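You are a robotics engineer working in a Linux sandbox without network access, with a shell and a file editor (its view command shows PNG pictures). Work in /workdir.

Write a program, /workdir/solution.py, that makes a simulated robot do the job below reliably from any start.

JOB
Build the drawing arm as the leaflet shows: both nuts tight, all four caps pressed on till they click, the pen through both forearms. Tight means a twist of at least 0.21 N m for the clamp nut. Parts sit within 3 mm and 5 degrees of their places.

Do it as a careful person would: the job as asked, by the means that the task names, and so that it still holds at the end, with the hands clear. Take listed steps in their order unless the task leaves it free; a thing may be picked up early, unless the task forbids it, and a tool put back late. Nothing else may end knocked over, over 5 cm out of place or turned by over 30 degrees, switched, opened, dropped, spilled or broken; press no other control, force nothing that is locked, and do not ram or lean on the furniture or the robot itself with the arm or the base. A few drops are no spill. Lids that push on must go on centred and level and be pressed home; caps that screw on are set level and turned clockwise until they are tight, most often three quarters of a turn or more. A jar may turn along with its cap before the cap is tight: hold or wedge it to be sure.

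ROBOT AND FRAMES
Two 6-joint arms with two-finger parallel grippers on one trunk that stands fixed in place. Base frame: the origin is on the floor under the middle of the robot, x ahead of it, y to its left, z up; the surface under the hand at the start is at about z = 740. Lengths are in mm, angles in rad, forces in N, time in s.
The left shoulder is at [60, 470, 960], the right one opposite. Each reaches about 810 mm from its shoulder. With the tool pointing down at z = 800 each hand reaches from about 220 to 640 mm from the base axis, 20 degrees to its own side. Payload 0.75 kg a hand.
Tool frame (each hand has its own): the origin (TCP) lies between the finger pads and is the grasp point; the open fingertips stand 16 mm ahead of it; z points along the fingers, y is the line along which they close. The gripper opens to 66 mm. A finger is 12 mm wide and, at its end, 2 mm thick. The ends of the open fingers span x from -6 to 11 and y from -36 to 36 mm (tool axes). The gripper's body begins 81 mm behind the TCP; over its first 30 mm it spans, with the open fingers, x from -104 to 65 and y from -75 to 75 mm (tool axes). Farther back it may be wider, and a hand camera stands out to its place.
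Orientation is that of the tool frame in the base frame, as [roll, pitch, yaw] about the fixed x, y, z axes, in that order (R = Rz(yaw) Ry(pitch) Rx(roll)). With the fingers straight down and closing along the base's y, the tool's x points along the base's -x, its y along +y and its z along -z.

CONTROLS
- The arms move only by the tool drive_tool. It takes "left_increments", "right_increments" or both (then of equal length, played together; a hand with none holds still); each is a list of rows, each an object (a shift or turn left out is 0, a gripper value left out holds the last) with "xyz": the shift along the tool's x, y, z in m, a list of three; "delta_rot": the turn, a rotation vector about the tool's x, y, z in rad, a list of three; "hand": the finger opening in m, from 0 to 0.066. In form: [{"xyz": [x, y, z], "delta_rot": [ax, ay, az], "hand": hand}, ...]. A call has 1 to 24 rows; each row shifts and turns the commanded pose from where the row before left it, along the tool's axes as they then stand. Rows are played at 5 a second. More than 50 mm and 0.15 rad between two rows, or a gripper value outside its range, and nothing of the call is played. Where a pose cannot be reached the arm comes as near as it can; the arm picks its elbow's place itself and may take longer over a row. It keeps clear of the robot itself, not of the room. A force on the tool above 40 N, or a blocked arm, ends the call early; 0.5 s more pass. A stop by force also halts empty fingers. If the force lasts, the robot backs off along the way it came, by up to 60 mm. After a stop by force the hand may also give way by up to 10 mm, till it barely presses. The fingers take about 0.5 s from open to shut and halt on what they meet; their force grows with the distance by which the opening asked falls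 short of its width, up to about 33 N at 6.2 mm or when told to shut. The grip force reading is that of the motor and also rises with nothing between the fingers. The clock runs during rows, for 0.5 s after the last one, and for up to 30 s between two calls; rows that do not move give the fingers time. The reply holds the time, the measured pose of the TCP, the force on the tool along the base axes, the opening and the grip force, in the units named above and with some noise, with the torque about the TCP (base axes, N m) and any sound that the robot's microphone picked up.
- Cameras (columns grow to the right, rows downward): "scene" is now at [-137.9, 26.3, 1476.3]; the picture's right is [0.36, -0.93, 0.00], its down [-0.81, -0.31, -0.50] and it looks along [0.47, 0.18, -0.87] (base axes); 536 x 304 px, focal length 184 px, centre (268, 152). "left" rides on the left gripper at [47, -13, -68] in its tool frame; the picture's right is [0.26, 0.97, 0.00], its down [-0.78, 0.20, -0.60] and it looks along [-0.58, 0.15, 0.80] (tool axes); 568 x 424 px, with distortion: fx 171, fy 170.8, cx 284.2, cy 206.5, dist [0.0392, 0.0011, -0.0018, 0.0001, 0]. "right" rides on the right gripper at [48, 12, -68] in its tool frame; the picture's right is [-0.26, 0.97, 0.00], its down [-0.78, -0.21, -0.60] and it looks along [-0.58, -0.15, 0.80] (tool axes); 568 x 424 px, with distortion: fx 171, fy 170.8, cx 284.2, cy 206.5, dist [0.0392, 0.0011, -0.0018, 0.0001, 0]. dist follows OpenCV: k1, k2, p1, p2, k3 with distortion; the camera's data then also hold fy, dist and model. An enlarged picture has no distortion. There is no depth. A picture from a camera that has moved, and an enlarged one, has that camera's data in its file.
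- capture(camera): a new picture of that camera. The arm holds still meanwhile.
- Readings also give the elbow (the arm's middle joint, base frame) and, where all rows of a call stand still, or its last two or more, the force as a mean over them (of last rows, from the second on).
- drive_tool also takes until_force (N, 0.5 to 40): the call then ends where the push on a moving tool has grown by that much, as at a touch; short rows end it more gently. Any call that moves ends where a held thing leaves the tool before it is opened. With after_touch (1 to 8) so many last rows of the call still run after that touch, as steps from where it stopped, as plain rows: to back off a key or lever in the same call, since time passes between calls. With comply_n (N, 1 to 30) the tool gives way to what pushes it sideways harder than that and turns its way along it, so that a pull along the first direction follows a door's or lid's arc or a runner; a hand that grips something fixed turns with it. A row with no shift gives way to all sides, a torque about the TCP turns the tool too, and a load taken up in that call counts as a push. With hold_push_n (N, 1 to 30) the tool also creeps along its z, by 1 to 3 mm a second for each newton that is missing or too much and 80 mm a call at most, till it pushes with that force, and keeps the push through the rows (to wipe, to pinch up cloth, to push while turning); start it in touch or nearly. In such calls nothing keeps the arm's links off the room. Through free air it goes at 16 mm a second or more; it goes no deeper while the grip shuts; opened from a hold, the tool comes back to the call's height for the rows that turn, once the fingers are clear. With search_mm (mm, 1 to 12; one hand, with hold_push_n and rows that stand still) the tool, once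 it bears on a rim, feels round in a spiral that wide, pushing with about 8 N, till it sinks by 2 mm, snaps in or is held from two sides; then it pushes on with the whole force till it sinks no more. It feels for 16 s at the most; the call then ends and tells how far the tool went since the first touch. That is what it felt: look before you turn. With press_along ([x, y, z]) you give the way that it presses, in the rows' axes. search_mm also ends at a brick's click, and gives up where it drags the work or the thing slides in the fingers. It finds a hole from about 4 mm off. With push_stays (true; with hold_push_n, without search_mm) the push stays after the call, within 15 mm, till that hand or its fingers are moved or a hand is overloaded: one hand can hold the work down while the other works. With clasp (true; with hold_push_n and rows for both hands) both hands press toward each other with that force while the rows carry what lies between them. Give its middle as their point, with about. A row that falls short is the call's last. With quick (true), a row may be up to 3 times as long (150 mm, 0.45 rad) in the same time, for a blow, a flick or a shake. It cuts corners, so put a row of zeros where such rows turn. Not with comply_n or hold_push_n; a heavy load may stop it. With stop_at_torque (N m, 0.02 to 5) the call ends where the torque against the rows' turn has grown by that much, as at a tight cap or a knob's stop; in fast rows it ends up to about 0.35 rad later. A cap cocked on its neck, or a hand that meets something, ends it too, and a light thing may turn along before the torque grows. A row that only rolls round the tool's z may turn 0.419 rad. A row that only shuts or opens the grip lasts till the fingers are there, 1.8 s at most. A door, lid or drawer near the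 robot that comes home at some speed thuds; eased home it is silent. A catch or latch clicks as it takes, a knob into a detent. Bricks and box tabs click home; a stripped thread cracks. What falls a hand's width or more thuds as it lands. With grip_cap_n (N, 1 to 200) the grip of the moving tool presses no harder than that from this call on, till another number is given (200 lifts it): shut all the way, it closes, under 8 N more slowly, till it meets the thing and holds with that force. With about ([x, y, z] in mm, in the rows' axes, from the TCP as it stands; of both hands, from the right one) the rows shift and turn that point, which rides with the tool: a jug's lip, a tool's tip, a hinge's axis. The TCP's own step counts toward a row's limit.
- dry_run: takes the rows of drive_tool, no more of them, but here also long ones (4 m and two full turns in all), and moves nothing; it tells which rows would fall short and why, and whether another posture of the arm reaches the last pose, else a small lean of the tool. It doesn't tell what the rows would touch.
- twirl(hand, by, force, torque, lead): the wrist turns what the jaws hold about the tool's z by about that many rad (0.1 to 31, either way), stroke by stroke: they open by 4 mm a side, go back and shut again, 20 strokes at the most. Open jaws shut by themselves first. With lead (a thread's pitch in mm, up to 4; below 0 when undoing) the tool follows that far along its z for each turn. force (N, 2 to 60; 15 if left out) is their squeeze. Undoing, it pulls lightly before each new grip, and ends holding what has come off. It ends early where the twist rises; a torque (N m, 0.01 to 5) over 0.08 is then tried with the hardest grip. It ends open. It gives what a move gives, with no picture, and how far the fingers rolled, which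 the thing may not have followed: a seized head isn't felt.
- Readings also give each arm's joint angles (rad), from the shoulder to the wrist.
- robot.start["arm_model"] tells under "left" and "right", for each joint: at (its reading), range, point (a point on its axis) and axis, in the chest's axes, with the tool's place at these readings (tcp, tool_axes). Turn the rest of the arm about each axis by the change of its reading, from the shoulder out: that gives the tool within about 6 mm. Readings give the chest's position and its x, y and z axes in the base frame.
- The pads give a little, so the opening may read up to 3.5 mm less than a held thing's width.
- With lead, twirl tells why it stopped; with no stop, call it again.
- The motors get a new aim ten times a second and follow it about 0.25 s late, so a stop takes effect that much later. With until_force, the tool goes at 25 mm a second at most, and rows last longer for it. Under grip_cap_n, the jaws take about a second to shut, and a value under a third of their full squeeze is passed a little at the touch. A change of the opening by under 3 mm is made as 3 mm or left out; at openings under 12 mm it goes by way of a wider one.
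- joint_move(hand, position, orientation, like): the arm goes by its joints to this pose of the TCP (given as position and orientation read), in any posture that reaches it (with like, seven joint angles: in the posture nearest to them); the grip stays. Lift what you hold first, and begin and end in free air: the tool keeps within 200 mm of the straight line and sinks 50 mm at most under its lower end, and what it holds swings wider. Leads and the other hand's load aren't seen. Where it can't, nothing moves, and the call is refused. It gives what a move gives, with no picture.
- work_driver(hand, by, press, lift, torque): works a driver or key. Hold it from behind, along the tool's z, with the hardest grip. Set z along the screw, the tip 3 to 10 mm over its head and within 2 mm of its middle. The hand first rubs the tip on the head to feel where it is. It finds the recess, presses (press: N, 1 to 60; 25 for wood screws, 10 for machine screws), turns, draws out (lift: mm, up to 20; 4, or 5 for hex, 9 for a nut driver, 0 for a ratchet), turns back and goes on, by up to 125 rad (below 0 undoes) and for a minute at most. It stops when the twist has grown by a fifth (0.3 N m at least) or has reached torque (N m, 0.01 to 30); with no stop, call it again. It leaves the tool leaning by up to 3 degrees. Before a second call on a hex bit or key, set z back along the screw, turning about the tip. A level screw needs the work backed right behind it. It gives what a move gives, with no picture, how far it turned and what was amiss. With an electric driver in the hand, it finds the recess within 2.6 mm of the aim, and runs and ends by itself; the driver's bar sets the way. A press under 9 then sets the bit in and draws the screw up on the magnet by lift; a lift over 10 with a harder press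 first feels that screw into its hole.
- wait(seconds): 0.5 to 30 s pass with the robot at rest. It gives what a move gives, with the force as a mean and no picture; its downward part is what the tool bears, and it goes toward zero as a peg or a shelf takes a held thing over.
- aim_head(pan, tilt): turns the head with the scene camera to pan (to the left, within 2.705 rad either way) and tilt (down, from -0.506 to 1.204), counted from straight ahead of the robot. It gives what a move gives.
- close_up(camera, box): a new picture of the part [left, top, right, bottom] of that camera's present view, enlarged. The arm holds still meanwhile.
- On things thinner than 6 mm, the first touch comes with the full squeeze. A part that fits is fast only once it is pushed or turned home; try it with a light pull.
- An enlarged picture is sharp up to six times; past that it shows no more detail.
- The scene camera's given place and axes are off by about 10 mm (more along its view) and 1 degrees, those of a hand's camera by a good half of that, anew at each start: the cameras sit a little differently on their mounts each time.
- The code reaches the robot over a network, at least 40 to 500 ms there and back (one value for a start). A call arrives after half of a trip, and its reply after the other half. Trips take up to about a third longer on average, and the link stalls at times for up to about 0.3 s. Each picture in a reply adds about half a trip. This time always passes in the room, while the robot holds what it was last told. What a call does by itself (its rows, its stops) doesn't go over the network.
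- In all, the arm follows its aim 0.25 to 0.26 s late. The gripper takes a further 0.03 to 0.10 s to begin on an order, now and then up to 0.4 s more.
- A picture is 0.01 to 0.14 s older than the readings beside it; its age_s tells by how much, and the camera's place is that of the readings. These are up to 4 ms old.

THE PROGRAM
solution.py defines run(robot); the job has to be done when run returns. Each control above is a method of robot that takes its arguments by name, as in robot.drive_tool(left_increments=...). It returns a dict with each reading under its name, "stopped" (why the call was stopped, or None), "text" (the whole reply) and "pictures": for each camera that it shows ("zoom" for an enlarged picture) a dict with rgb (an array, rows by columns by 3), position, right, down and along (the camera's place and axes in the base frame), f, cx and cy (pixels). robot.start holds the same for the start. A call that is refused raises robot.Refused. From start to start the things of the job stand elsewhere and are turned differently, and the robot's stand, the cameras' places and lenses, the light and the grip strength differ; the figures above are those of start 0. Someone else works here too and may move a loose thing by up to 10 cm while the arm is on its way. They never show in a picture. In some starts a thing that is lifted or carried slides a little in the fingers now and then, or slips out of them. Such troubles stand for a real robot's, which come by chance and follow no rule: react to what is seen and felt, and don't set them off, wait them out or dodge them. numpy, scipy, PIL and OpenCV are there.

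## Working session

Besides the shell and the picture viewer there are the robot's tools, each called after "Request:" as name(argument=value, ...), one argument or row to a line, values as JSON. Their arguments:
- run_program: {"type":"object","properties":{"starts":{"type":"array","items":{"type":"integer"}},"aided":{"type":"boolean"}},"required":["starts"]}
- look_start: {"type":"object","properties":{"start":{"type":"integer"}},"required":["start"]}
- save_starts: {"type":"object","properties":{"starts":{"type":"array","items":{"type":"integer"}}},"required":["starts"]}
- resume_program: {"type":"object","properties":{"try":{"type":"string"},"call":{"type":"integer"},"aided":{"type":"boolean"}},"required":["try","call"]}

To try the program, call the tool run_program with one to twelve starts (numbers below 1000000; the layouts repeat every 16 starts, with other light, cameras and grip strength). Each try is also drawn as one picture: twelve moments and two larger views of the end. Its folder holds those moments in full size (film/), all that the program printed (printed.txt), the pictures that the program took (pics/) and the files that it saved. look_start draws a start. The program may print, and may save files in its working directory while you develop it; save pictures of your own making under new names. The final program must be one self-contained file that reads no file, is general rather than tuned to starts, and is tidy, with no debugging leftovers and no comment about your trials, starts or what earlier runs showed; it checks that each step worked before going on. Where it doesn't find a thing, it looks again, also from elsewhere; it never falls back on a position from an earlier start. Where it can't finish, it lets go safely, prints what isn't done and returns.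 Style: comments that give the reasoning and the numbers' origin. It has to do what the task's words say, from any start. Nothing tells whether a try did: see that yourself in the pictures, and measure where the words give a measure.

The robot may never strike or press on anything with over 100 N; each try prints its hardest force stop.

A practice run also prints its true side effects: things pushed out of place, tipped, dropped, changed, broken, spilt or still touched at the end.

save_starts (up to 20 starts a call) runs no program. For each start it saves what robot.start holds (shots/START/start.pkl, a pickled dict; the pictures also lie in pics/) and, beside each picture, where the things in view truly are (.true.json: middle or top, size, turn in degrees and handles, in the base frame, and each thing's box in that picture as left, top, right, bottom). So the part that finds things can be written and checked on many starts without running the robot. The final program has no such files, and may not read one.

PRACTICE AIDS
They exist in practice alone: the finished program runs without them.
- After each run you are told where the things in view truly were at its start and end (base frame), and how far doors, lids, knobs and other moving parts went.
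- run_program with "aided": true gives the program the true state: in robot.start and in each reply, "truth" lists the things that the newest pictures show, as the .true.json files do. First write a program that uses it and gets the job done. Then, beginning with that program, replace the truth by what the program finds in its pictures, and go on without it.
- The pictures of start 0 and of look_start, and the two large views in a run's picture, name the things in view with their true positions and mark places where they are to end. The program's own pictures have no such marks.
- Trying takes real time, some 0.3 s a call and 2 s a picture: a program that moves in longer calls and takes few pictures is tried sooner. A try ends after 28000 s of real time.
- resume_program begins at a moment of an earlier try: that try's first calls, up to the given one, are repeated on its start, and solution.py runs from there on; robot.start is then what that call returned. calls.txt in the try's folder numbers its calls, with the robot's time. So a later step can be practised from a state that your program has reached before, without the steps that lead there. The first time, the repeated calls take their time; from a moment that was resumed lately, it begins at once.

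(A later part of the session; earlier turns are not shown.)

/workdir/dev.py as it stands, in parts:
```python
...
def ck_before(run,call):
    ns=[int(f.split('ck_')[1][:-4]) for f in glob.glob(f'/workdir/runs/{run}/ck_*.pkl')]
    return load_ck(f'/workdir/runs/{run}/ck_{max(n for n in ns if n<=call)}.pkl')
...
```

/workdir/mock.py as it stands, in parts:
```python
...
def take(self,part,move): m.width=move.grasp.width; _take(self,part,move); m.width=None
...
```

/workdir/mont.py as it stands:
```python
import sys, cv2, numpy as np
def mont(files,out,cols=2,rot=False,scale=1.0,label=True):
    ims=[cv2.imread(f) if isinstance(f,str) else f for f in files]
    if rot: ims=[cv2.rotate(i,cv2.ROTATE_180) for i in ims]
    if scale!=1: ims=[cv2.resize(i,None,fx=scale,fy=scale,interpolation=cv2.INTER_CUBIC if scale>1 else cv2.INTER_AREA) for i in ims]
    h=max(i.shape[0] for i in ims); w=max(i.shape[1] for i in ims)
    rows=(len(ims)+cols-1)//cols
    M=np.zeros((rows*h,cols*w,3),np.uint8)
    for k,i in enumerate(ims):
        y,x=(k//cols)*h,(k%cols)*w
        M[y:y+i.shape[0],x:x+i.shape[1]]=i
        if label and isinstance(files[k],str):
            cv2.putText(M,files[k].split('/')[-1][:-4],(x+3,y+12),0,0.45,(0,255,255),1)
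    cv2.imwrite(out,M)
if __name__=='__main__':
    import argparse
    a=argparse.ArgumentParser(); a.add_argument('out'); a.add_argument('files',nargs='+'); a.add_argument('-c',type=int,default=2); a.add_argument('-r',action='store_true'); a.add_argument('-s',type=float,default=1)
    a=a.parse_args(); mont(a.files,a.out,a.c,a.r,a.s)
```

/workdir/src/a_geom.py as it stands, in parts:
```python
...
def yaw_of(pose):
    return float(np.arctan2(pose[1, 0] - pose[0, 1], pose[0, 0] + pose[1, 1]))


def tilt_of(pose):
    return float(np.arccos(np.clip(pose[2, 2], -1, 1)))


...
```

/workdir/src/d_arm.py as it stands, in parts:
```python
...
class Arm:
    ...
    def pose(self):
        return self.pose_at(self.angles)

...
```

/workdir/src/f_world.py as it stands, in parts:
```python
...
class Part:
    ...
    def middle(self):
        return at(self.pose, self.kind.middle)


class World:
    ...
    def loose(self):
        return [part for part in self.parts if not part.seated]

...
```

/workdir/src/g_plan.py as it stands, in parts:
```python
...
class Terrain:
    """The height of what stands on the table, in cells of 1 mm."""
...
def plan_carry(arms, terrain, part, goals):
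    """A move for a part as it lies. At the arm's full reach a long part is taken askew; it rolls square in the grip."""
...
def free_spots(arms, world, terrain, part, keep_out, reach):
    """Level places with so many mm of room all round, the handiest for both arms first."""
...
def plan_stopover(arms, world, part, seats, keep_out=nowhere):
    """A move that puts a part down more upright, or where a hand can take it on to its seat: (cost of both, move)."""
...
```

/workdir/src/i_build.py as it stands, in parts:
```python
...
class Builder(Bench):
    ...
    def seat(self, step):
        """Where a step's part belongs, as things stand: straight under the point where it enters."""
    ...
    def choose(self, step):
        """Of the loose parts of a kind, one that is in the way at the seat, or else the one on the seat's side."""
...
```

View /workdir/v/a.png

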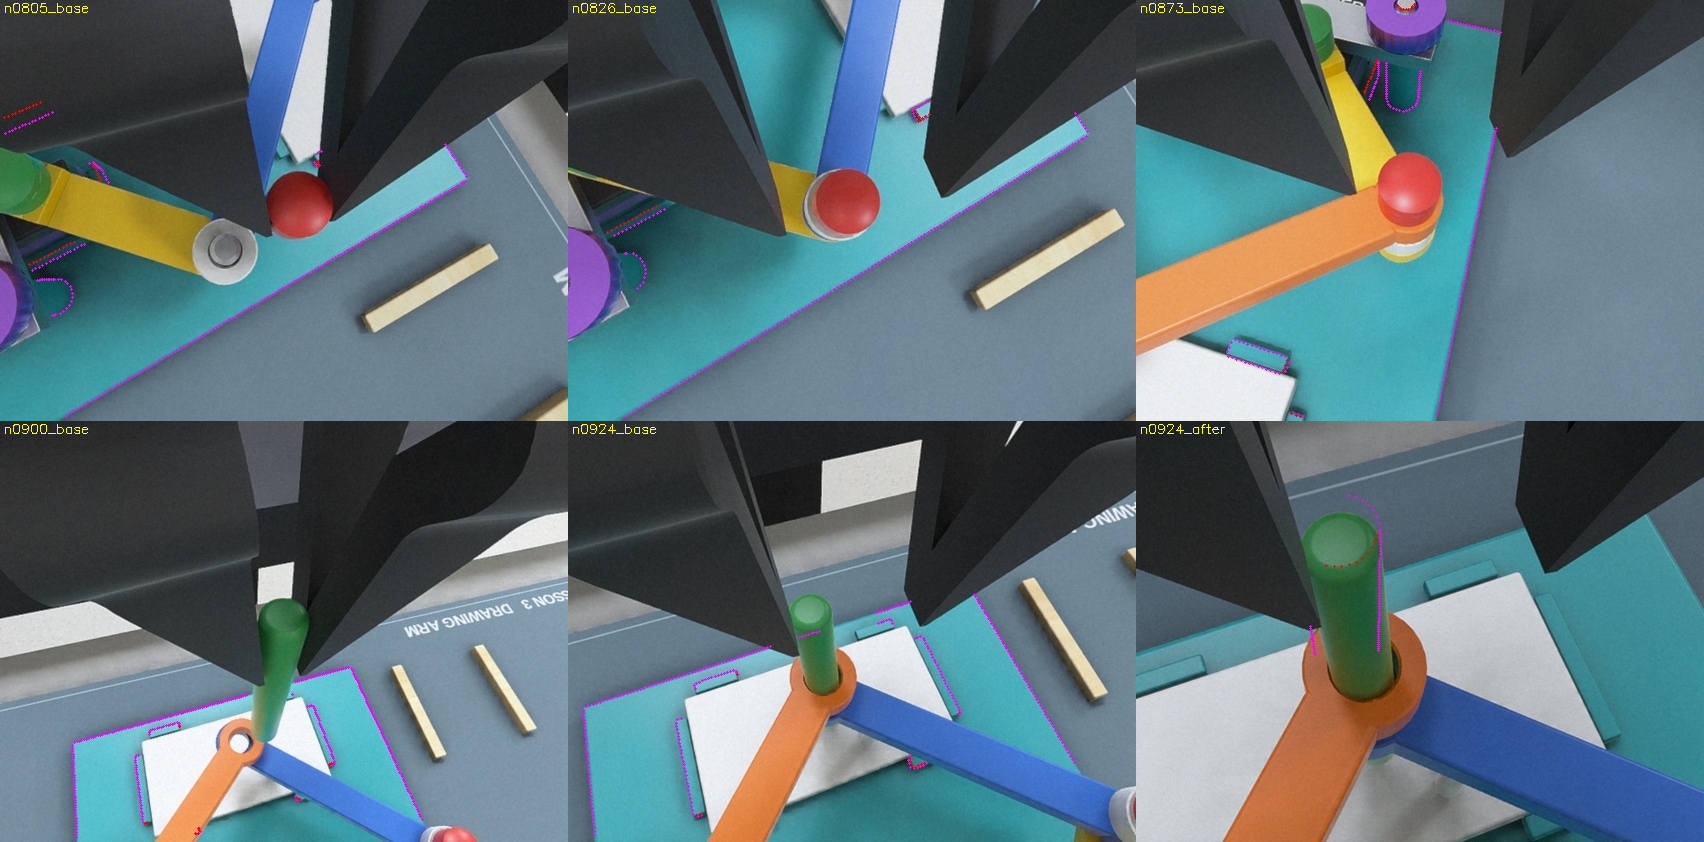

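```bash
cd /workdir && awk '$1>=588 && $1<=706' runs/026_start17/log.txt | grep -v -E "^[0-9]+ (base|CHECK)" | cut -c1-110 | head -90
```

```text
590 grip 12.80 miss [0.4 0.1 0.8 0.1 0.1 0.0] [-0.5 0.3 -0.6 0.1 0.3 0.0]
591 move left True 0.48 lean 0.05 [22.0 0.0 6.0] 30 30
594 load footed forearm 0.90 [-1.9 0.3 2.7 0.0 -0.2 -1.7] 0.90
594 carrier 0.82 [-0.4 0.0 0.6 -0.1 0.2 -0.5] 1.57
594 room 0.00 74.95 46.56
596 settled 1 [0.3 -0.0 0.4] push 2.35 bias [-1.6 10.0 1.2 1.6 -0.1 2.5]
597 sunk [-0.0 0.5 31.0] lag 0.00 push -0.01
598 sunk [0.4 0.2 24.7] lag 0.00 push 0.05
599 sunk [1.0 -0.2 21.7] lag 1.00 push 1.85
600 sunk [1.1 -0.5 21.0] lag 3.45 push 3.16
601 HEARD pop
601 rubbed [0.4 0.8 16.0] 5.07
602 sunk [0.9 0.8 16.0] lag 2.27 push 2.11
603 rubbed [0.0 0.6 14.6] 7.26
604 rubbed [-0.1 0.1 15.2] 3.20
605 sunk [0.5 -0.8 14.9] lag 3.75 push 3.79
606 rubbed [0.4 -1.4 14.0] 6.11
607 load footed forearm 0.70 [-1.0 0.3 0.1 -0.0 -0.2 -0.9] 0.70
610 load footed forearm 0.91 [-0.4 -0.3 -1.6 -0.1 -0.1 -0.2] 0.91
610 carrier 0.83 [0.3 0.2 0.2 -0.2 0.1 0.1] 1.66
610 room 0.00 73.26 48.43
612 settled 1 [-0.5 -0.0 0.5] push 2.37 bias [-2.8 11.3 0.3 3.1 -0.3 -2.4]
613 sunk [1.1 -0.6 31.1] lag 0.00 push 1.38
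614 sunk [0.5 0.2 24.1] lag 0.00 push 0.56
615 sunk [0.4 0.6 21.3] lag 1.20 push 0.95
616 sunk [0.3 0.6 18.1] lag 0.00 push 2.43
617 sunk [0.3 0.2 17.2] lag 1.71 push 2.74
618 sunk [0.4 0.1 15.9] lag 0.00 push 3.28
619 rubbed [0.4 -0.0 15.2] 7.24
620 rubbed [0.1 0.0 14.6] 4.16
621 sunk [0.2 0.0 14.3] lag 2.91 push 5.97
622 rubbed [-0.2 -0.4 12.7] 9.16
623 rubbed [-0.7 -0.4 12.2] 6.26
624 load footed forearm 0.70 [3.0 -0.0 1.6 0.2 -10.0 0.8] 0.59
627 load footed forearm 0.86 [-0.2 -0.4 -1.9 0.0 -0.1 -0.0] 0.86
627 carrier 0.76 [0.2 0.0 -0.1 0.1 0.1 -0.1] 1.59
627 room 0.00 70.45 19.94
629 settled 1 [-0.2 0.1 2.5] push 2.77 bias [-3.1 14.1 2.3 4.2 -5.2 -8.0]
630 sunk [0.7 1.1 29.4] lag 0.00 push -0.91
631 sunk [0.4 -0.1 25.3] lag 0.00 push -0.63
632 sunk [-0.3 0.5 21.9] lag 0.00 push 2.08
633 sunk [-0.7 0.5 19.8] lag 0.00 push 1.35
634 sunk [-1.1 0.5 18.0] lag 1.80 push 3.79
635 rubbed [-0.6 -0.0 12.7] 1.05
636 sunk [0.0 -0.7 10.0] lag 1.28 push -0.24
637 sunk [0.4 -0.9 6.6] lag 0.00 push 0.39
638 sunk [0.4 -0.6 2.4] lag 0.00 push -0.27
639 sunk [0.2 -0.9 0.2] lag 1.72 push 2.93
642 carrier 0.76 [0.0 -0.6 -0.3 0.4 -0.1 0.1] 1.40
642 after 0.79 [0.1 -0.6 -1.3] [3.5 -0.2]
642 TASK press the left shaft cap home
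645 inspect shaft cap 0.93 [-0.5 0.1 0.6 -0.0 0.0 6.2]
650 settled 1 [0.6 0.1 -1.8] push 2.55 bias [-0.9 12.2 1.0 -0.3 0.0 0.6]
654 grip 17.00 miss [-0.0 1.0 -2.8 0.2 -0.1 -0.0] [1.3 -0.9 1.4 0.1 -0.5 -0.2]
654 loose cap at [-0.6 0.2 1.5]
655 press 1 [437.7 29.4 828.5] 8.68 0
656 press 2 [437.7 29.4 828.3] 14.60 0
657 press 3 [437.7 29.5 828.2] 16.48 0
658 press 4 [437.6 29.5 828.1] 21.05 0
659 press 5 [437.6 29.7 828.1] 22.17 0
660 press 6 [437.5 29.7 827.9] 26.57 0
661 press 7 [437.2 29.9 827.8] 32.15 0
662 press 8 [437.0 30.2 827.8] 29.06 0
663 press 9 [436.9 30.3 827.8] 38.02 0
665 TROUBLE press the left shaft cap home: the left shaft cap does not click
680 survey [400.6 -2.5] -0.54
680 TASK fit the left shaft cap
684 inspect shaft cap 0.90 [0.6 -1.0 0.7 -0.3 0.0 -1.9]
686 settled 1 [-0.6 0.4 -1.0] push 1.75 bias [-1.1 13.7 -4.8 -0.3 5.4 -1.1]
689 grip 17.00 miss [0.2 0.0 -0.3 0.0 0.2 0.3] [0.1 -0.1 -0.5 -0.0 -0.1 -0.0]
690 move left True 0.37 lean 15.00 [0.0 0.0 6.5] 34 34
696 load shaft cap 0.90 [0.0 -0.2 0.5 -0.0 -0.0 -0.1] 0.90
696 carrier 0.89 [0.1 -0.3 -0.2 -0.0 0.0 -0.8] 0.49
696 room 0.22 69.52 0.70
698 settled 1 [-0.3 0.0 -1.0] push 2.87 bias [-2.3 13.0 -5.9 2.6 7.0 -2.7]
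699 sunk [0.4 0.0 9.6] lag 0.00 push 0.59
700 sunk [0.3 0.3 3.9] lag 0.00 push 1.13
701 sunk [0.4 0.5 0.9] lag 0.00 push 0.50
702 sunk [0.4 0.5 -0.5] lag 0.00 push 1.73
703 press 1 [441.8 33.7 831.9] 13.72 0
704 press 2 [441.8 33.7 831.9] 15.26 0
705 HEARD snap
705 press 3 [441.6 34.0 831.1] 18.53 1
```

```bash
cd /workdir && awk '$1>=608 && $1<=690' runs/026_start23/log.txt | grep -v -E "^[0-9]+ (base|CHECK)" | cut -c1-110 | head -70
```

```text
611 grip 12.70 miss [-0.1 0.1 -1.4 -0.1 -0.1 -0.1] [0.1 0.2 -0.8 -0.0 -0.1 0.1]
612 move left True 1.03 lean 10.14 [22.0 0.0 6.0] 30 30
616 load footed forearm 0.90 [0.4 -0.1 0.2 0.2 -0.0 -0.0] 0.90
616 carrier 0.76 [-0.0 0.1 -0.1 0.1 0.4 0.1] 1.09
616 room 0.00 67.96 13.62
618 settled 1 [0.4 0.8 -0.9] push 2.22 bias [-0.9 11.5 -2.3 -0.6 6.4 -0.6]
619 sunk [0.7 -0.7 33.1] lag 1.21 push 1.02
620 sunk [0.9 0.8 29.0] lag 0.00 push 0.23
621 sunk [1.5 0.3 25.8] lag 0.00 push 1.22
622 sunk [2.2 -0.2 25.1] lag 3.01 push 4.35
623 HEARD pop
623 rubbed [0.3 0.8 18.2] 0.11
624 sunk [0.8 0.7 16.2] lag 2.00 push -0.95
625 sunk [1.2 -0.0 13.1] lag 0.00 push 0.90
626 sunk [1.3 0.2 8.1] lag 0.00 push 0.34
627 sunk [1.5 0.0 3.8] lag 0.00 push 0.86
628 sunk [1.1 0.3 0.1] lag 0.00 push -1.10
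631 carrier 0.85 [-0.1 -0.1 0.1 -0.0 -0.0 -0.8] 1.06
631 after 0.80 [0.4 -0.6 -0.7] [2.7 -0.9]
631 TASK press the left shaft cap home
634 inspect shaft cap 0.87 [-0.0 0.0 0.4 -0.0 0.1 -3.1]
636 settled 1 [-0.5 1.2 -0.9] push 3.27 bias [0.4 10.7 -2.7 -2.4 2.1 -1.8]
640 grip 16.80 miss [-0.5 0.7 -2.1 -0.0 0.2 0.1] [0.6 -0.1 0.2 -0.1 -0.0 0.0]
640 loose cap at [-0.3 0.3 1.3]
641 press 1 [441.1 35.4 828.2] 9.33 0
642 press 2 [441.1 35.5 828.1] 10.87 0
643 press 3 [441.1 35.6 828.0] 18.01 0
644 press 4 [441.1 35.7 828.0] 20.57 0
645 press 5 [441.0 36.2 827.9] 22.58 0
646 press 6 [440.8 36.4 828.0] 20.70 0
647 press 7 [440.7 36.6 827.9] 29.97 0
648 press 8 [440.8 36.6 827.9] 36.09 0
649 press 9 [440.4 36.7 828.2] 33.87 0
651 TROUBLE press the left shaft cap home: the left shaft cap does not click
659 survey [398.7 -1.5] -1.21
659 TASK fit the left shaft cap
663 inspect shaft cap 0.90 [-0.8 0.0 0.2 -0.1 -0.0 2.4]
667 settled 1 [0.1 -0.5 0.7] push 3.61 bias [-0.7 9.7 1.2 -0.1 -2.2 2.3]
671 grip 16.80 miss [0.6 -0.5 0.6 -0.4 0.2 -0.1] [0.4 0.9 -0.3 0.2 -0.2 -0.0]
672 move left True 0.48 lean 20.00 [0.0 0.0 6.5] 34 34
678 load shaft cap 0.92 [0.5 -0.2 -0.8 0.0 0.1 0.2] 0.92
678 carrier 0.90 [-0.2 0.6 -0.1 0.1 0.0 -0.8] 0.44
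678 room 0.02 64.64 0.96
680 settled 1 [0.8 -0.5 0.9] push 3.25 bias [-0.1 9.1 4.4 -0.5 -3.7 -5.1]
681 sunk [0.3 0.2 8.9] lag 1.24 push -0.45
682 sunk [0.9 0.1 4.9] lag 3.63 push 4.21
683 rubbed [-0.0 1.0 2.4] 0.78
684 press 1 [439.1 36.8 831.7] 2.65 0
685 press 2 [439.2 36.8 831.5] 12.59 0
686 press 3 [439.1 36.9 831.4] 15.90 0
687 HEARD snap
687 press 4 [439.2 37.0 830.7] 18.52 1
```

```bash
cd /workdir && awk '$1>=225 && $1<=375' runs/026_start18/log.txt | grep -v -E "^[0-9]+ (base|sunk|settled)" | cut -c1-130 | head -70; python3 -c "
from dev import *
b=ck_before('runs/026_start18',110)
for p in b.world.parts: print(p.kind.name,p.middle.round(),p.seated)
print(b.world.base[:3,3])
"
```

```text
225 move right False 0.77 lean 0.00 [0.0 0.0 7.5] 44 44
230 load nut 0.83 [-3.0 -0.0 -0.7 -0.0 -0.0 0.0] 0.83
230 room 0.83 18.41 2.58
241 inspect nut 0.91 [0.9 0.2 0.2 0.2 0.2 -0.0]
247 grip 25.60 miss [-1.0 1.6 -2.8 0.2 0.1 -0.2] [0.2 -0.5 0.3 -0.2 0.0 0.4]
248 move left True 1.28 lean -5.00 [0.0 0.0 7.5] 44 44
251 load nut 0.86 [-0.3 -0.3 -0.6 -0.0 0.0 0.5] 0.86
251 room 0.63 83.24 -0.58
261 after 0.92 [0.2 0.2 6.8] [0.4 -0.1]
261 CHECKPOINT fit the left nut t 621 cpu 147
261 TASK run the left nut down
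264 nut 0.92 [-0.6 0.6 6.9] [0.0 0.2]
268 reach [0.2 -1.2 3.8] lean 0.08
270 wound 5.79 0.03 25.40 None
273 nut 0.94 [-0.9 1.0 5.7] [-0.0 0.2]
276 reach [0.4 -0.0 -0.3] lean 0.08
278 wound 5.78 0.02 25.40 None
281 nut 0.92 [-0.5 0.5 4.6] [-0.1 0.1]
284 reach [-0.8 0.4 -0.1] lean 0.08
286 wound 5.78 0.03 25.60 None
289 nut 0.93 [-1.5 1.6 3.4] [-0.1 0.1]
292 reach [-0.3 0.2 0.3] lean 0.08
294 wound 5.78 0.03 25.40 None
297 nut 0.91 [-0.2 0.5 2.2] [-0.0 0.2]
301 reach [-0.4 0.5 1.2] lean 0.08
303 wound 5.78 0.04 27.20 None
306 nut 0.93 [-0.2 -0.1 1.2] [0.0 0.2]
309 reach [0.6 -0.7 2.2] lean 0.08
311 wound 5.79 -0.01 27.10 None
314 nut 0.92 [-0.1 0.7 0.3] [-0.0 0.3]
317 reach [0.8 -0.1 1.7] lean 0.08
319 wound 5.69 -0.04 26.40 stopped in row 15 (left hand): the torqu
322 CHECKPOINT run the left nut down t 760 cpu 149
322 TASK fit the right nut
324 search nut []
328 search nut []
331 search nut []
334 search nut []
338 search nut []
343 search nut []
346 search nut []
349 search nut []
352 search nut []
355 search nut []
358 search nut []
361 search nut []
361 TROUBLE fit the right nut: no nut is to be seen
375 survey [398.9 7.0] 2.47
375 TASK fit the right nutTraceback (most recent call last):
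  File "<string>", line 3, in <module>
    b=ck_before('runs/026_start18',110)
  File "/workdir/dev.py", line 74, in ck_before
    return load_ck(f'/workdir/runs/{run}/ck_{max(n for n in ns if n<=call)}.pkl')
                                             ~~~^^^^^^^^^^^^^^^^^^^^^^^^^^
ValueError: max() iterable argument is empty
```

```bash
cd /workdir && awk '$1>=655 && $1<=700' runs/026_start16/log.txt | grep -v -E "^[0-9]+ (base|sunk|settled)" | cut -c1-330 | head -30; awk '$1>=470 && $1<=484' runs/026_start16/log.txt | grep -v -E "^[0-9]+ (base|sunk|settled)" | cut -c1-130;  awk '$1>=570 && $1<=583' runs/026_start25/log.txt | grep -v -E "^[0-9]+ (base|sunk|settled)" | cut -c1-130; awk '$1>=100 && $1<=115' runs/026_start25/log.txt | grep -v -E "^[0-9]+ (base|sunk|settled)" | cut -c1-130; awk '$1>=190 && $1<=205' runs/026_start20/log.txt | grep -v -E "^[0-9]+ (base|sunk|settled)" | cut -c1-130
```

```text
657 carrier 0.92 [0.4 -0.1 0.4 0.0 -0.1 0.5] 1.21
657 after 0.86 [0.5 0.5 0.4] [0.5 -1.1]
657 CHECKPOINT fit the right ring t 1652 cpu 192
657 TASK fit the footed forearm
663 inspect footed forearm 0.90 [-0.8 -2.1 -0.2 -0.1 -0.8 -0.8]
669 grip 4.30 miss [-0.5 0.1 -2.2 -0.1 0.0 -0.0] [-0.2 -0.3 -0.3 -0.2 0.1 0.0]
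670 move left False 6.23 lean -50.00 [82.4 0.0 -22.0] 21 21
673 load footed forearm 0.84 [-3.4 0.2 -2.5 -0.1 9.0 -0.7] 0.79
673 room 0.48 -10.39 -0.66
673 TROUBLE fit the footed forearm: the footed forearm has turned in the hand
679 TROUBLE the left arm was stopped: stopped in row 6 (left hand): the arm was blocked (forearm on something outside); the commanded pose is now the measured one
683 TROUBLE fit the footed forearm: the left arm was stopped: it fell short
685 TROUBLE the left arm was stopped: it fell short
688 TROUBLE fit the footed forearm: the left arm was stopped: it fell short
690 TROUBLE the left arm was stopped: it fell short
692 TROUBLE fit the footed forearm: the left arm was stopped: it fell short
694 TROUBLE the left arm was stopped: it fell short
696 TROUBLE fit the footed forearm: the left arm was stopped: it fell short
699 TROUBLE the left arm was stopped: stopped in row 19 (left hand): the arm was blocked (forearm on something outside); the commanded pose is now the measured one
473 inspect upper arm 0.93 [-0.8 -2.7 0.3 -1.1 0.2 -0.7]
479 grip 6.50 miss [-0.1 0.3 -1.0 -0.4 -0.0 0.1] [-0.7 0.0 -0.8 0.1 0.2 0.0]
480 move left True 5.54 lean 20.00 [65.0 0.0 25.0] 24 24
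483 load upper arm 0.95 [-4.0 -0.1 -0.3 0.0 12.3 0.1] 0.65
483 carrier 0.81 [0.2 -1.3 -0.1 -1.0 0.1 -0.8] 0.54
483 room 1.52 95.60 56.40
483 TROUBLE fit the right upper arm: the upper arm has turned in the hand
573 inspect upper arm 0.86 [0.1 -2.8 -0.4 -1.0 0.1 -0.5]
578 grip 6.50 miss [0.4 0.1 -0.0 -0.2 -0.2 0.3] [-0.3 0.1 -0.5 0.0 -0.0 0.0]
579 move left True 5.51 lean 20.00 [65.0 0.0 25.0] 24 24
582 load upper arm 0.95 [-2.4 -0.1 -0.9 -0.2 12.2 0.3] 0.71
582 carrier 0.81 [-0.2 -0.0 0.2 -0.4 0.4 -0.3] 0.62
582 room 1.47 96.48 56.93
582 TROUBLE fit the right upper arm: the upper arm has turned in the hand
107 rubbed [3.1 0.3 11.0] 7.35
108 rubbed [1.0 0.3 9.4] 9.40
109 rubbed [-0.7 0.0 7.5] 9.38
110 rubbed [-2.6 -0.1 5.9] 5.57
111 load servo 0.64 [0.6 0.0 -1.4 -0.1 13.8 0.2] 0.47
114 load servo 0.64 [-0.0 -0.0 0.1 -0.1 0.0 -0.0] 0.64
114 room 1.23 34.77 -1.71
114 TROUBLE fit the left servo: the servo has turned in the hand
194 inspect servo 0.74 [0.1 -0.7 1.0 0.1 0.2 -0.2]
199 grip 39.10 miss [0.4 -0.1 0.7 0.0 -0.1 0.0] [0.8 0.6 -0.3 0.0 -0.1 -0.1]
200 move right True 2.79 lean 40.00 [0.0 0.0 27.0] 56 56
204 load servo 0.56 [-0.5 0.0 1.8 0.2 -0.3 -0.9] 0.56
204 room 0.18 37.96 -17.54
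204 TROUBLE fit the right servo: the servo has turned in the hand
```

```bash
cd /workdir && sed -n 55,100p dev.py; cat > an40.py <<'E'
from dev import *
for run,c in (('026_start18',130),('026_start16',470),('026_start16',660),('026_start25',570),('026_start20',190),('026_start29',290)):
    b=ck_before(run,c); print(run,c,'base',b.world.base[:3,3].round(),np.degrees(yaw_of(b.world.base)).round(1))
    for p in b.world.loose(): print('   ',p.kind.name,p.pose[:3,3].round(),np.degrees([yaw_of(p.pose),tilt_of(p.pose)]).round())
E
python3 an40.py
```

```text
    return {k:v.default for k,v in inspect.signature(make).parameters.items()}
BOARD={**{k:(465,50) for k in(0,6,9,11)},1:(465,0),2:(465,0),3:(515,-100),4:(515,-50),5:(465,-50),14:(465,-50),7:(515,0),10:(515,0),8:(465,-100),12:(415,-100),13:(565,-150),15:(565,-50)}
import json, os
def note(*a): pass
def say(*a,**k): print(*a)
def load_ck(path):
    g=dict(globals()); src=open('/workdir/t/dbg.py').read().replace("open('log.txt','w')","open('/tmp/log.txt','w')"); exec(src,g); return g['restore'](None,path)
def pic(run,n,cam='zoom'):
    j=json.load(open(f'/workdir/runs/{run}/pics/{n:03d}_{cam}.json')); j['rgb']=cv2.imread(f'/workdir/runs/{run}/pics/{n:03d}_{cam}.png')[...,::-1].copy(); return j
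def hand_view(arm,p):
    view=View(p,arm.gain); view.angles=arm.chain.inverse(view.pose@inv(arm.given_mount)); view.tool=arm.pose_at(view.angles); view.pose=view.tool@arm.mount; return view
np.set_printoptions(suppress=True,linewidth=200,precision=2)
def tw(p): return twist(p)*[1,1,1,57.3,57.3,57.3]
def pic_at(run,call):
    calls=[int(l.split()[0]) for l in open(f'/workdir/runs/{run}/calls.txt') if 'close_up' in l or 'capture' in l]
    files=sorted((f for f in os.listdir(f'/workdir/runs/{run}/pics') if f.endswith('.png') and not f.startswith('000')),key=lambda f:int(f.split('_')[0]))
    n,cam=files[calls.index(call)][:-4].split('_'); return pic(run,int(n),cam)
def ck_before(run,call):
    ns=[int(f.split('ck_')[1][:-4]) for f in glob.glob(f'/workdir/runs/{run}/ck_*.pkl')]
    return load_ck(f'/workdir/runs/{run}/ck_{max(n for n in ns if n<=call)}.pkl')
def view_at(run,call,b=None):
    b=b or ck_before(run,call); p=pic_at(run,call)
    R=pickle.load(open(f'/workdir/runs/{run}/rec.pkl','rb')); side=[r for r in R if r[0]<call][-1][1]
    arm=b.arms[side=='right']; return b,arm,hand_view(arm,p)
def survey_at(run,call,b):
    L=[l for l in open(f'/workdir/runs/{run}/calls.txt')]
    calls=[int(l.split()[0]) for l in L if 'close_up' in l or 'capture' in l]
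    files=sorted((f for f in os.listdir(f'/workdir/runs/{run}/pics') if f.endswith('.json') and not f.startswith('000')),key=lambda f:int(f.split('_')[0]))
    sc=[c for c,f in zip(calls,files) if json.load(open(f'/workdir/runs/{run}/pics/'+f))['position'][2]>1350]
    first=min(c for c in sc if c>=call); cs=[first]
    while cs[-1]+1 in sc: cs.append(cs[-1]+1)
    v=View(stitch([pic_at(run,c) for c in cs])); v.pose,v.gain=b.eye,b.gain; return v
026_start18 130 base [402.   3. 751.] 1.3
    upper arm [478. 382. 750.] [-90.   0.]
    upper arm [423. 382. 750.] [-90.   0.]
    footed forearm [559. 388. 789.] [-90.   1.]
    plain forearm [ 492. -200.  758.] [-90.   1.]
    elbow cap [ 352. -301.  750.] [2. 0.]
    elbow cap [ 311. -454.  740.] [-0.  0.]
    shaft cap [475. 185. 750.] [-7.  0.]
    shaft cap [356. 170. 750.] [2. 0.]
    pen [ 579. -374.  749.] [8. 5.]
    nut [ 453. -470.  740.] [-0.  0.]
    slate [359. 253. 758.] [90.  0.]
    clamp bar [ 572. -240.  758.] [90.  1.]
    servo [ 436. -199.  750.] [177.   0.]
    ring [ 304. -132.  750.] [0. 0.]
    ring [ 647. -417.  759.] [-41.  90.]
026_start16 470 base [400.   4. 750.] 0.8
    upper arm [419. 437. 751.] [-89.   1.]
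    footed forearm [555. 442. 791.] [-89.   1.]
    plain forearm [ 488. -146.  758.] [-90.   0.]
    elbow cap [ 261. -237.  747.] [97. 90.]
    elbow cap [ 232. -317.  747.] [78. 90.]
    shaft cap [373. 206. 750.] [-4.  0.]
    shaft cap [441. 214. 750.] [-8.  0.]
    pen [ 566. -315.  750.] [-6.  1.]
    ring [ 310. -150.  750.] [0. 0.]
    ring [ 267. -288.  740.] [-0.  0.]
026_start16 660 base [400.   3. 750.] 0.9
    footed forearm [506. 462. 761.] [ 53. 179.]
    plain forearm [ 488. -146.  758.] [-90.   0.]
    elbow cap [ 261. -237.  747.] [97. 90.]
    elbow cap [ 232. -317.  747.] [78. 90.]
    pen [ 566. -315.  750.] [-6.  1.]
    ring [ 310. -150.  750.] [0. 0.]
026_start25 570 base [402.   6. 750.] 0.8
    upper arm [428. 434. 751.] [-89.   1.]
    footed forearm [564. 440. 791.] [-89.   1.]
    plain forearm [ 497. -149.  758.] [-90.   0.]
    elbow cap [ 357. -409.  740.] [4. 0.]
    elbow cap [ 263. -301.  740.] [8. 0.]
    shaft cap [418. 179. 750.] [-4.  0.]
    shaft cap [297. 268. 750.] [-1.  0.]
    pen [ 575. -317.  750.] [-8.  1.]
    ring [ 450. -223.  750.] [0. 0.]
    ring [ 512. -408.  740.] [0. 0.]
026_start20 190 base [403.  -2. 750.] -0.0
    upper arm [487. 325. 751.] [-91.   1.]
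    upper arm [542. 324. 751.] [-90.   1.]
    footed forearm [623. 328. 791.] [-91.   1.]
    elbow cap [ 450. -540.  740.] [-0.  0.]
    elbow cap [ 305. -358.  740.] [-0.  0.]
    shaft cap [475. 210. 750.] [0. 0.]
    shaft cap [525. 203. 750.] [-0.  0.]
    pen [ 617. -430.  750.] [4. 1.]
    nut [ 539. -430.  750.] [7. 0.]
    nut [490. 150. 750.] [0. 0.]
    slate [415. 194. 764.] [90.  5.]
    clamp bar [ 621. -300.  758.] [89.  0.]
    servo [ 311. -222.  750.] [101.  90.]
    ring [ 465. -359.  750.] [-1.  0.]
    ring [ 503. -208.  750.] [-1.  0.]
026_start29 290 base [453. -67. 750.] -0.2
    upper arm [587. 231. 750.] [-90.   0.]
    upper arm [532. 231. 750.] [-90.   0.]
    footed forearm [667. 236. 790.] [-90.   1.]
    plain forearm [ 597. -350.  758.] [-90.   0.]
    elbow cap [ 457. -451.  750.] [-4.  0.]
    elbow cap [ 360. -456.  740.] [-10.   0.]
    shaft cap [415. 180. 750.] [0. 0.]
    shaft cap [460. 195. 750.] [0. 0.]
    pen [ 675. -519.  750.] [9. 1.]
    nut [ 493. -608.  740.] [-10.   0.]
    nut [657.  48. 750.] [6. 0.]
    ring [ 477. -322.  750.] [-1.  0.]
    ring [ 522. -451.  750.] [-4.  0.]
```

```bash
cd /workdir && cat src/f_world.py
```

```text
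# ----------------------------------------------------------------------------------------------
# The world: where everything is believed to be, and how parts are found in pictures.
# ----------------------------------------------------------------------------------------------

class Part:
    def __init__(self, kind, pose):
        self.kind, self.shape, self.pose = kind, kind.shape, pose
        self.seated = False

    @property
    def middle(self):
        return at(self.pose, self.kind.middle)


class World:
    def __init__(self, base):
        self.base, self.mat = base, base
        self.parts = []
        self.stands = {}  # for each kind that is kept on a stand, its pose there
        self.failed = []  # poses of a hand at which something went wrong
        self.refuted = []  # (kind, place) where a closer look found no such part

    def loose(self):
        return [part for part in self.parts if not part.seated]

    def akin(self, part):
        """The other parts that have a part's paint."""
        return [other for other in self.parts if other is not part and other.kind.paints[0] == part.kind.paints[0]]

    def riders(self):
        """The parts on the base, as things that hide it."""
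        return [(part.shape, part.pose, 1.0) for part in self.parts if part.seated]

    def move_base(self, pose):
        for part in self.parts:
            if part.seated:
                part.pose = pose @ inv(self.base) @ part.pose
        self.base = pose

    def level(self, points, margin=0.0):
        """The height of the table, the mat, the base's plate or the slate on it under each point."""
        x, y, _ = at(inv(self.mat), points).T
        (x0, y0, _), (x1, y1, _) = MAT_SHAPE.corners.min(0) - margin, MAT_SHAPE.corners.max(0) + margin
        heights = np.where((x > x0) & (x < x1) & (y > y0) & (y < y1), MAT, TABLE)
        decks = [(self.base, (117.5, 100), 10)] + [(part.pose, (55, 28), 16) for part in self.parts if part.seated and part.kind is SLATE]
        for pose, half, height in decks:
            heights = np.where((np.abs(at(inv(pose), points)[..., :2]) < np.array(half) + margin).all(-1), MAT + height, heights)
        return heights

    def in_bounds(self, point):
        """Whether a point is on the table and before the leaflet, whose drawings have the parts' colours."""
        x, y, _ = at(inv(self.mat), point)
        return -265 < x < 188 and -640 < y < 560

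    def oddness(self, kind, pose):
        """What to take off the likeness of an unusual pose: not upright, in the part's stand, or in the air beside it."""
        odd = 0.04 * (tilt_of(pose) > 0.5)
        if kind in self.stands:
            stand = self.stands[kind]
            if tilt_of(pose) < 0.1 and abs(pose[2, 3] - stand[2, 3]) < 3.5:
                odd += 0.08 * (norm(at(pose, kind.middle) - at(stand, kind.middle)) > (6 if kind is PEN else kind.radius / 2))
            else:
                odd += 0.08 * kind.stand[1].holds(at(inv(stand) @ pose, kind.shape.edges[:, :3]), -0.5)
        return odd

    def solids(self, *without):
        return ([(BASE, self.base)] + [(kind.stand[1], pose) for kind, pose in self.stands.items()]
                + [(part.shape, part.pose) for part in self.parts if part not in without])

    def blockers(self, point, *without):
        """What may hide things near a point."""
        return [(shape, pose, -0.3) for shape, pose in self.solids(*without)
                if np.linalg.norm(at(pose, shape.corners)[:, :2] - point[:2], axis=1).min() < 120]


def mat_gain(view, base):
    """What brings this camera's colours to the standard ones, from the mat on both sides of the base."""
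    pixel = view.project(at(base, [(x, k * y, 0) for x in range(-150, 151, 15) for y in (112, 125) for k in (1, -1)]))
    pixel = pixel[view.inside(pixel)]
    return MAT_COLOUR / view.sample(pixel[None])[0]


def likeness(view, kind, pose, blockers):
    """How well a pose explains a picture, up to 1: edges where they should be, and the paint inside them only."""
    _, pixel, normal, outline = edge_samples(view, kind.shape, pose, blockers)
    scale = view.f / max(at(inv(view.pose) @ pose, kind.middle)[2], 20)
    aside = max(2.0, scale) * normal
    for shape, shape_pose, _ in [(kind.shape, pose, 0), *view.blockers]:
        outline &= ~view.shows(pixel + aside, shape, shape_pose)
    if outline.sum() < 10:
        return 0.0
    place, strength = edge_candidates(view, pixel, normal, 4)
    edges = np.average(((strength > 0.05) & (np.abs(place) < max(1.0, 0.3 * scale))).any(1), weights=1 + outline)
    mask = view.painted(*kind.paints).astype(np.float32)
    inner, outer = (view.sample((pixel + k * aside)[None, outline], mask).mean() for k in (-1, 1))
    score = 0.6 * edges + 0.25 * inner + 0.15 * (1 - outer)
    for paint, points in kind.marks:
        points, eye = np.array(points, float), view.pose[:3, 3]
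        shown = ~kind.shape.hides(points, at(inv(pose), eye), -6) & view.inside(view.project(at(pose, points)))
        for other, other_pose, margin in [*view.blockers, *blockers]:
            shown &= ~other.hides(at(inv(other_pose) @ pose, points), at(inv(other_pose), eye), margin)
        if shown.any():
            share = view.sample(view.project(at(pose, points[None, shown])), view.painted(paint).astype(np.float32)).mean()
            score -= max(0.2 - share, 0)
    return float(score)


def refine(views, kind, pose, blockers, lift=1.0, lean=0.01, reaches=(8, 4, 3)):
    """Fits a part that rests; lift (mm) and lean (rad) are the doubts of its height and its tilt."""
    pivot = frame(at(pose, kind.middle))
    offset = inv(pivot) @ pose
    pivot, _, _ = fit([(view, kind.shape, offset, blockers) for view in views], pivot, (8, 8, lift, lean, lean, 0.2), reaches)
    return pivot @ offset


Patch = collections.namedtuple('Patch', 'pixel point sample')  # its middle, the point of the part there, some of its pixels


def patches(view, world, kind):
    """The patches of a kind's paint that could be one of its parts by their size."""
    found = []
    for paint, points in kind.marks or [(kind.paints[0], [kind.middle])]:
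        point, masks = np.mean(points, 0), [view.painted(paint)]
        middle = view.on_level(view.size / 2, MAT)
        depth = np.clip(at(inv(view.pose), middle)[2], 100, 900)
        scale, highest = view.f / depth, view.f / max(depth - 80, 60)  # px a mm on the mat, and on top of what is built
        if paint in (WHITE, GREY):
            # The table is nearly white too: keep what is brighter than its surroundings.
            value = view.hsv[..., 2]
            masks.append(masks[0] & (value > 1.08 * cv2.blur(value, (int(2.6 * kind.radius * scale),) * 2)))
        least = 15 if len(kind.marks) > 1 else 3 * kind.radius  # mm2
        for mask in masks:
            mask = cv2.morphologyEx(mask, cv2.MORPH_OPEN, np.ones((max(3, int(1.5 * scale) | 1),) * 2))
            _, labels, stats, pixels = cv2.connectedComponentsWithStats(mask)
            for label, ((_, _, width, height, area), pixel) in list(enumerate(zip(stats, pixels)))[1:]:
                if (area > least * scale ** 2 and max(width, height) < 3 * kind.radius * highest
                        and world.in_bounds(view.on_level(pixel, MAT + max(point[2], 5)))
                        and all(norm(pixel - other.pixel) > 4 * scale for other in found)):
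                    found.append(Patch(pixel, point, np.argwhere(labels == label)[::area // 150 + 1, ::-1]))
    return found


def guesses(view, world, kind, pixel, point):
    """Every way that a part may lie with that point behind a pixel. At first the long parts are on their stands."""
    poses, shelved = [], kind.stand and not world.parts
    for rest in kind.rests[:1] if shelved else kind.rests:
        upright = abs(rest[2, 2]) > 0.99
        height = at(kind.lying(rest, 0, 0, 0, 0), point)[2]
        levels = {float(world.level(view.on_level(pixel, level + height))) for level in (TABLE, MAT, MAT + 10)}
        if kind.stand and rest is UPRIGHT:
            on_stand = MAT + kind.stand[0] + kind.shape.corners[:, 2].min()
            levels = {on_stand} if shelved else levels | {on_stand}
        for level, yaw in itertools.product(levels, np.arange(0, 2 * np.pi / (kind.fold if upright else 1), np.pi / 12)):
            pose = kind.lying(rest, 0, 0, level, yaw)
            poses.append(frame(view.on_level(pixel, level + height) - at(pose, point)) @ pose)
    # A part that lies over the mat's edge leans down toward the table.
    spot, compass = view.on_level(pixel, MAT + 10), np.array([X, Y, -X, -Y]) @ world.mat[:3, :3].T
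    slope = np.minimum(world.level(spot + kind.radius * compass), MAT) @ compass
    if norm(slope) > 1 and not shelved:
        lean = turn(0.28 * cross(unit(slope), Z))
        poses += [frame(at(pose, point)) @ lean @ frame(-at(pose, point)) @ pose for pose in poses]
    return poses


def propped(view, terrain, kind, pixel, point):
    """How a part may lie on or against other things with that point behind a pixel: tilted until it is lowest."""
    body = kind.shape.edges[::len(kind.shape.edges) // 70, :3] - point
    spots = view.on_level(pixel, np.arange(TABLE, MAT + 110, 1.5)[:, None])

    def dropped(axes, near):
        """Where along the line of sight it meets the ground, nearest to a given place: (its middle's height, place, axes)."""
        points = (spots[:, None] + body @ axes.T).reshape(-1, 3)
        free = (points[:, 2] > terrain.under(points, 0) - 0.8).reshape(len(spots), -1).all(1)
        stops = np.r_[np.flatnonzero(free[1:] & ~free[:-1]) + 1, len(spots) - 1 if not free[-1] else free.argmax()]
        place = stops[np.abs(stops - near).argmin()]
        return spots[place, 2] + axes[2] @ (kind.middle - point), place, axes

    poses = []
    for rest in kind.rests:
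        for yaw in np.arange(0, 2 * np.pi / (kind.fold if abs(rest[2, 2]) > 0.99 else 1), np.pi / 12):
            for found in {found[1]: found for found in (dropped((turn(Z * yaw) @ rest)[:3, :3], near) for near in (0, len(spots)))}.values():
                poses.append(frame(spots[found[1]] - found[2] @ point, found[2]))
                for step in (0.4, 0.2, 0.1, 0.05):
                    tilts = [step * np.array([x, y, 0]) for x in (0, -1, 1) for y in (0, -1, 1)]
                    found = min((dropped(turn(tilt)[:3, :3] @ found[2], found[1]) for tilt in tilts), key=score_of)
                poses.append(frame(spots[found[1]] - found[2] @ point, found[2]))
    return poses


def explained(view, world, patch, part, without):
    """The share of a patch in which a part would show, and nothing else stands before it."""
    eye, rays = view.pose[:3, 3], view.rays(patch.sample)
    shown = part.shape.hides(at(inv(part.pose), eye + 3000 * rays), at(inv(part.pose), eye), 1.0)
    near = eye + rays * at(inv(view.pose) @ part.pose, part.shape.corners)[:, 2].min()
    for shape, pose, _ in world.blockers(part.middle, part, *without):
        shown &= ~shape.hides(at(inv(pose), near), at(inv(pose), eye), -1.5)
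    return shown.mean()


def identify(view, world, kind, patch, without=()):
    """The likeliest pose of a part that shows as a patch: (likeness, pose)."""
    def judged(score, pose):
        return score - 0.6 * max(0.85 - explained(view, world, patch, Part(kind, pose), without), 0), pose

    found = [judged(*recognise(view, world, kind, guesses(view, world, kind, *patch[:2]), without))]
    if found[0][0] < 0.85 and world.parts:  # it may have fallen onto something
        poses = propped(view, Terrain(world, *without), kind, *patch[:2])
        blockers = world.blockers(at(poses[0], kind.middle), *without)
        slid = sorted((judged(*slide(view, kind.shape, pose, 5 + 0.3 * kind.radius, blockers)) for pose in poses), key=score_of)
        for _, pose in slid[-10:]:
            pose = loosely(view, kind, pose, blockers)
            found.append(judged(likeness(view, kind, pose, blockers) - world.oddness(kind, pose) - 0.04, pose))
    return max(found, key=score_of)


def loosely(view, kind, pose, blockers):
    """Fits a part that may lean by any angle."""
    for _ in range(2):
        pose = refine([view], kind, slide(view, kind.shape, pose, 0.2 * kind.radius, blockers)[1], blockers, 3, 0.2, (16, 12, 8, 4, 3))
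    return pose


def claimed(view, world, patch, parts):
    """Whether a patch shows one of these parts."""
    return any(explained(view, world, patch, part, ()) > 0.7 for part in parts)


def recognise(view, world, kind, poses, without=()):
    """The best of some guesses at a part's pose, fitted to a picture: (likeness, pose)."""
    blockers = world.blockers(at(poses[0], kind.middle), *without)
    slid = [slide(view, kind.shape, pose, 5 + 0.3 * kind.radius, blockers) for pose in poses]
    found, tried = [], []
    for _, pose in sorted(slid, key=score_of, reverse=True):
        # The best two guesses for each way of lying and each height are worth a fit.
        if sum(norm(pose[2] / [1, 1, 1, 40] - other) < 0.1 for other in tried) < 2:
            tried.append(pose[2] / [1, 1, 1, 40])
            pose = refine([view], kind, pose, blockers)
            found.append((likeness(view, kind, pose, blockers) - world.oddness(kind, pose), pose))
    score, pose = max(found, key=score_of)
    if 0.3 < score < 0.8 or score > 0.5 and np.ptp(world.level(at(pose, kind.shape.corners), 4)) > 0:  # over an edge, perhaps
        pose = loosely(view, kind, pose, blockers)
        found.append((likeness(view, kind, pose, blockers) - world.oddness(kind, pose) - 0.04, pose))
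    return max(found, key=score_of)


def find_parts(view, world):
    """The loose parts in a picture of the whole mat, as many of each kind as are still to be built in."""
    seated, parts = [part for part in world.parts if part.seated], []

    def rank(found):
        return found[0] - 0.2 * sum(kind is found[1].kind and norm(place - found[1].middle) < 10 for kind, place in world.refuted)

    # Most parts have stayed where they were, and what was known of those is kept.
    known = []
    for part in world.loose():
        score, pose = recognise(view, world, part.kind, [part.pose], [part])
        if norm(at(pose, part.kind.middle) - part.middle) < 5:
            known.append((score + 0.08, part))
    sure = [found[1] for found in known if rank(found) > 0.85]
    # The kinds with a plain paint of their own come first, so that their patches need not be tried for the others.
    for kind in (UPPER_ARM, FOOTED, PLAIN, ELBOW_CAP, SHAFT_CAP, PEN, NUT, SLATE, BAR, SERVO, RING):
        wanted = kind.count - sum(part.kind is kind for part in seated)
        found = [(score, part) for score, part in known if part.kind is kind]
        if sum(part.kind is kind for part in sure) < wanted:
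            unsure = [part for part in world.loose() if part not in sure]
            fits = [identify(view, world, kind, patch, unsure)
                    for patch in patches(view, world, kind) if not claimed(view, world, patch, seated + parts + sure)]
            found += [(score, Part(kind, pose)) for score, pose in fits]
        for score, part in sorted(found, key=rank, reverse=True):
            least = 0.7 if kind in (NUT, SHAFT_CAP) else 0.55  # the servos' band and the pen share their paints
            twin = any(view.shows(view.project([part.middle]), other.shape, other.pose)[0] or norm(other.middle - part.middle) < 8
                       for other in parts if other.kind is kind or part not in sure)
            if wanted and rank((score, part)) > least and not twin:
                part.score = score
                parts.append(part)
                wanted -= 1
    return parts
```

```bash
cd /workdir && cat > an41.py <<'E'
from dev import *
import time
for run,c,name in (('026_start16',470,'right upper arm'),('026_start25',570,'right upper arm')):
    b=ck_before(run,c); w=b.world
    step=[s for s in b.steps if s.name==name][0]; part=b.choose(step)
    seats=[b.seat(step)]
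    m=plan_carry(b.arms,Terrain(w,part),part,seats); print('direct',m and (m.cost,m.grasp.cost,m.take.cost,m.put.cost))
    sp=free_spots(b.arms,w,Terrain(w,part),part,nowhere,34); print([tuple(s.round()) for s in sp])
    t=time.time(); cost,st=plan_stopover(b.arms,w,part,seats); print('stop',cost,st and (st.cost,st.arm.side,st.stopover[:3,3]),time.time()-t)
E
python3 an41.py; ls runs/026_start18/pics | head -3; ls runs/026_start18/film
```

```text
direct (np.float64(5.420875167072946), np.float64(4.5), np.float64(0.22954139340808088), np.float64(0.6913337736648656))
[(np.float64(325.0), np.float64(150.0), np.float64(750.0)), (np.float64(400.0), np.float64(-60.0), np.float64(760.0)), (np.float64(385.0), np.float64(150.0), np.float64(750.0)), (np.float64(310.0), np.float64(210.0), np.float64(750.0)), (np.float64(445.0), np.float64(150.0), np.float64(750.0)), (np.float64(565.0), np.float64(0.0), np.float64(750.0)), (np.float64(355.0), np.float64(-135.0), np.float64(750.0)), (np.float64(505.0), np.float64(150.0), np.float64(750.0)), (np.float64(565.0), np.float64(60.0), np.float64(750.0)), (np.float64(550.0), np.float64(120.0), np.float64(750.0)), (np.float64(490.0), np.float64(210.0), np.float64(750.0)), (np.float64(415.0), np.float64(-135.0), np.float64(750.0))]
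stop 5.008093866236768 (np.float64(0.02355498950032676), 'left', array([353.15, 133.75, 750.  ])) 12.603554487228394
direct (np.float64(5.407610460469566), np.float64(4.5), np.float64(0.25099059732055123), np.float64(0.6566198631490147))
[(np.float64(325.0), np.float64(150.0), np.float64(750.0)), (np.float64(385.0), np.float64(150.0), np.float64(750.0)), (np.float64(355.0), np.float64(195.0), np.float64(750.0)), (np.float64(460.0), np.float64(150.0), np.float64(750.0)), (np.float64(565.0), np.float64(0.0), np.float64(750.0)), (np.float64(400.0), np.float64(225.0), np.float64(750.0)), (np.float64(325.0), np.float64(-135.0), np.float64(750.0)), (np.float64(565.0), np.float64(60.0), np.float64(750.0)), (np.float64(460.0), np.float64(210.0), np.float64(750.0)), (np.float64(385.0), np.float64(-135.0), np.float64(750.0)), (np.float64(520.0), np.float64(150.0), np.float64(750.0)), (np.float64(565.0), np.float64(120.0), np.float64(750.0))]
stop 5.026932452049942 (np.float64(0.011666137038604312), 'left', array([355. , 162.5, 750. ])) 13.02427077293396
000_left.json
000_left.png
000_right.json
00_0s.png
01_33s.png
02_68s.png
03_111s.png
04_233s.png
05_331s.png
06_506s.png
07_698s.png
08_910s.png
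09_1072s.png
10_1273s.png
11_1473s.png
```

View /workdir/runs/026_start18/film/00_0s.png

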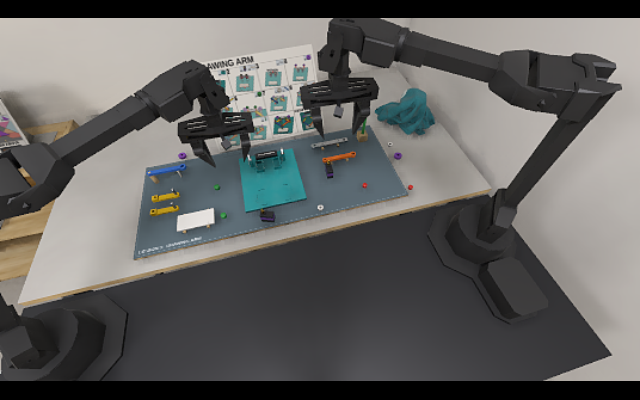

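```bash
cd /workdir && awk '$1>=483 && $1<=530' runs/026_start16/log.txt | grep -v -E "^[0-9]+ (base|sunk|settled)" | cut -c1-130; ls runs/026_start16/*survey* runs/026_start16/film; cat > an40.py <<'E'
from dev import *
import glob
for c in sorted(int(f.split('ck_')[1][:-4]) for f in glob.glob('runs/026_start16/ck_*.pkl')):
    b=ck_before('026_start16',c)
    print(c,[(p.pose[:3,3].round(),np.degrees(tilt_of(p.pose)).round()) for p in b.world.parts if p.kind.name=='footed forearm'])
E
python3 an40.py | tail -12
```

```text
483 load upper arm 0.95 [-4.0 -0.1 -0.3 0.0 12.3 0.1] 0.65
483 carrier 0.81 [0.2 -1.3 -0.1 -1.0 0.1 -0.8] 0.54
483 room 1.52 95.60 56.40
483 TROUBLE fit the right upper arm: the upper arm has turned in the hand
505 let go at 17.84
518 survey [400.1 2.7] 0.98
518 TASK fit the right upper arm
521 inspect upper arm 0.91 [-0.7 -1.5 0.8 -0.6 0.1 0.2]
526 grip 6.50 miss [0.6 -0.0 0.1 0.2 0.3 -0.1] [0.7 -0.2 -0.0 -0.1 -0.1 -0.1]
527 move left True 5.03 lean 30.00 [65.0 0.0 25.0] 24 24
runs/026_start16/n0518_survey.jpg

runs/026_start16/film:
00_0s.png
01_52s.png
02_91s.png
03_177s.png
04_279s.png
05_397s.png
06_612s.png
07_802s.png
08_995s.png
09_1240s.png
10_1468s.png
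11_1788s.png
201 [(array([555., 442., 791.]), np.float64(1.0))]
228 [(array([555., 442., 791.]), np.float64(1.0))]
302 [(array([555., 442., 791.]), np.float64(1.0))]
329 [(array([555., 442., 791.]), np.float64(1.0))]
387 [(array([555., 442., 791.]), np.float64(1.0))]
420 [(array([555., 442., 791.]), np.float64(1.0))]
440 [(array([555., 442., 791.]), np.float64(1.0))]
469 [(array([555., 442., 791.]), np.float64(1.0))]
545 [(array([506., 462., 761.]), np.float64(179.0))]
573 [(array([506., 462., 761.]), np.float64(179.0))]
625 [(array([506., 462., 761.]), np.float64(179.0))]
657 [(array([506., 462., 761.]), np.float64(179.0))]
```

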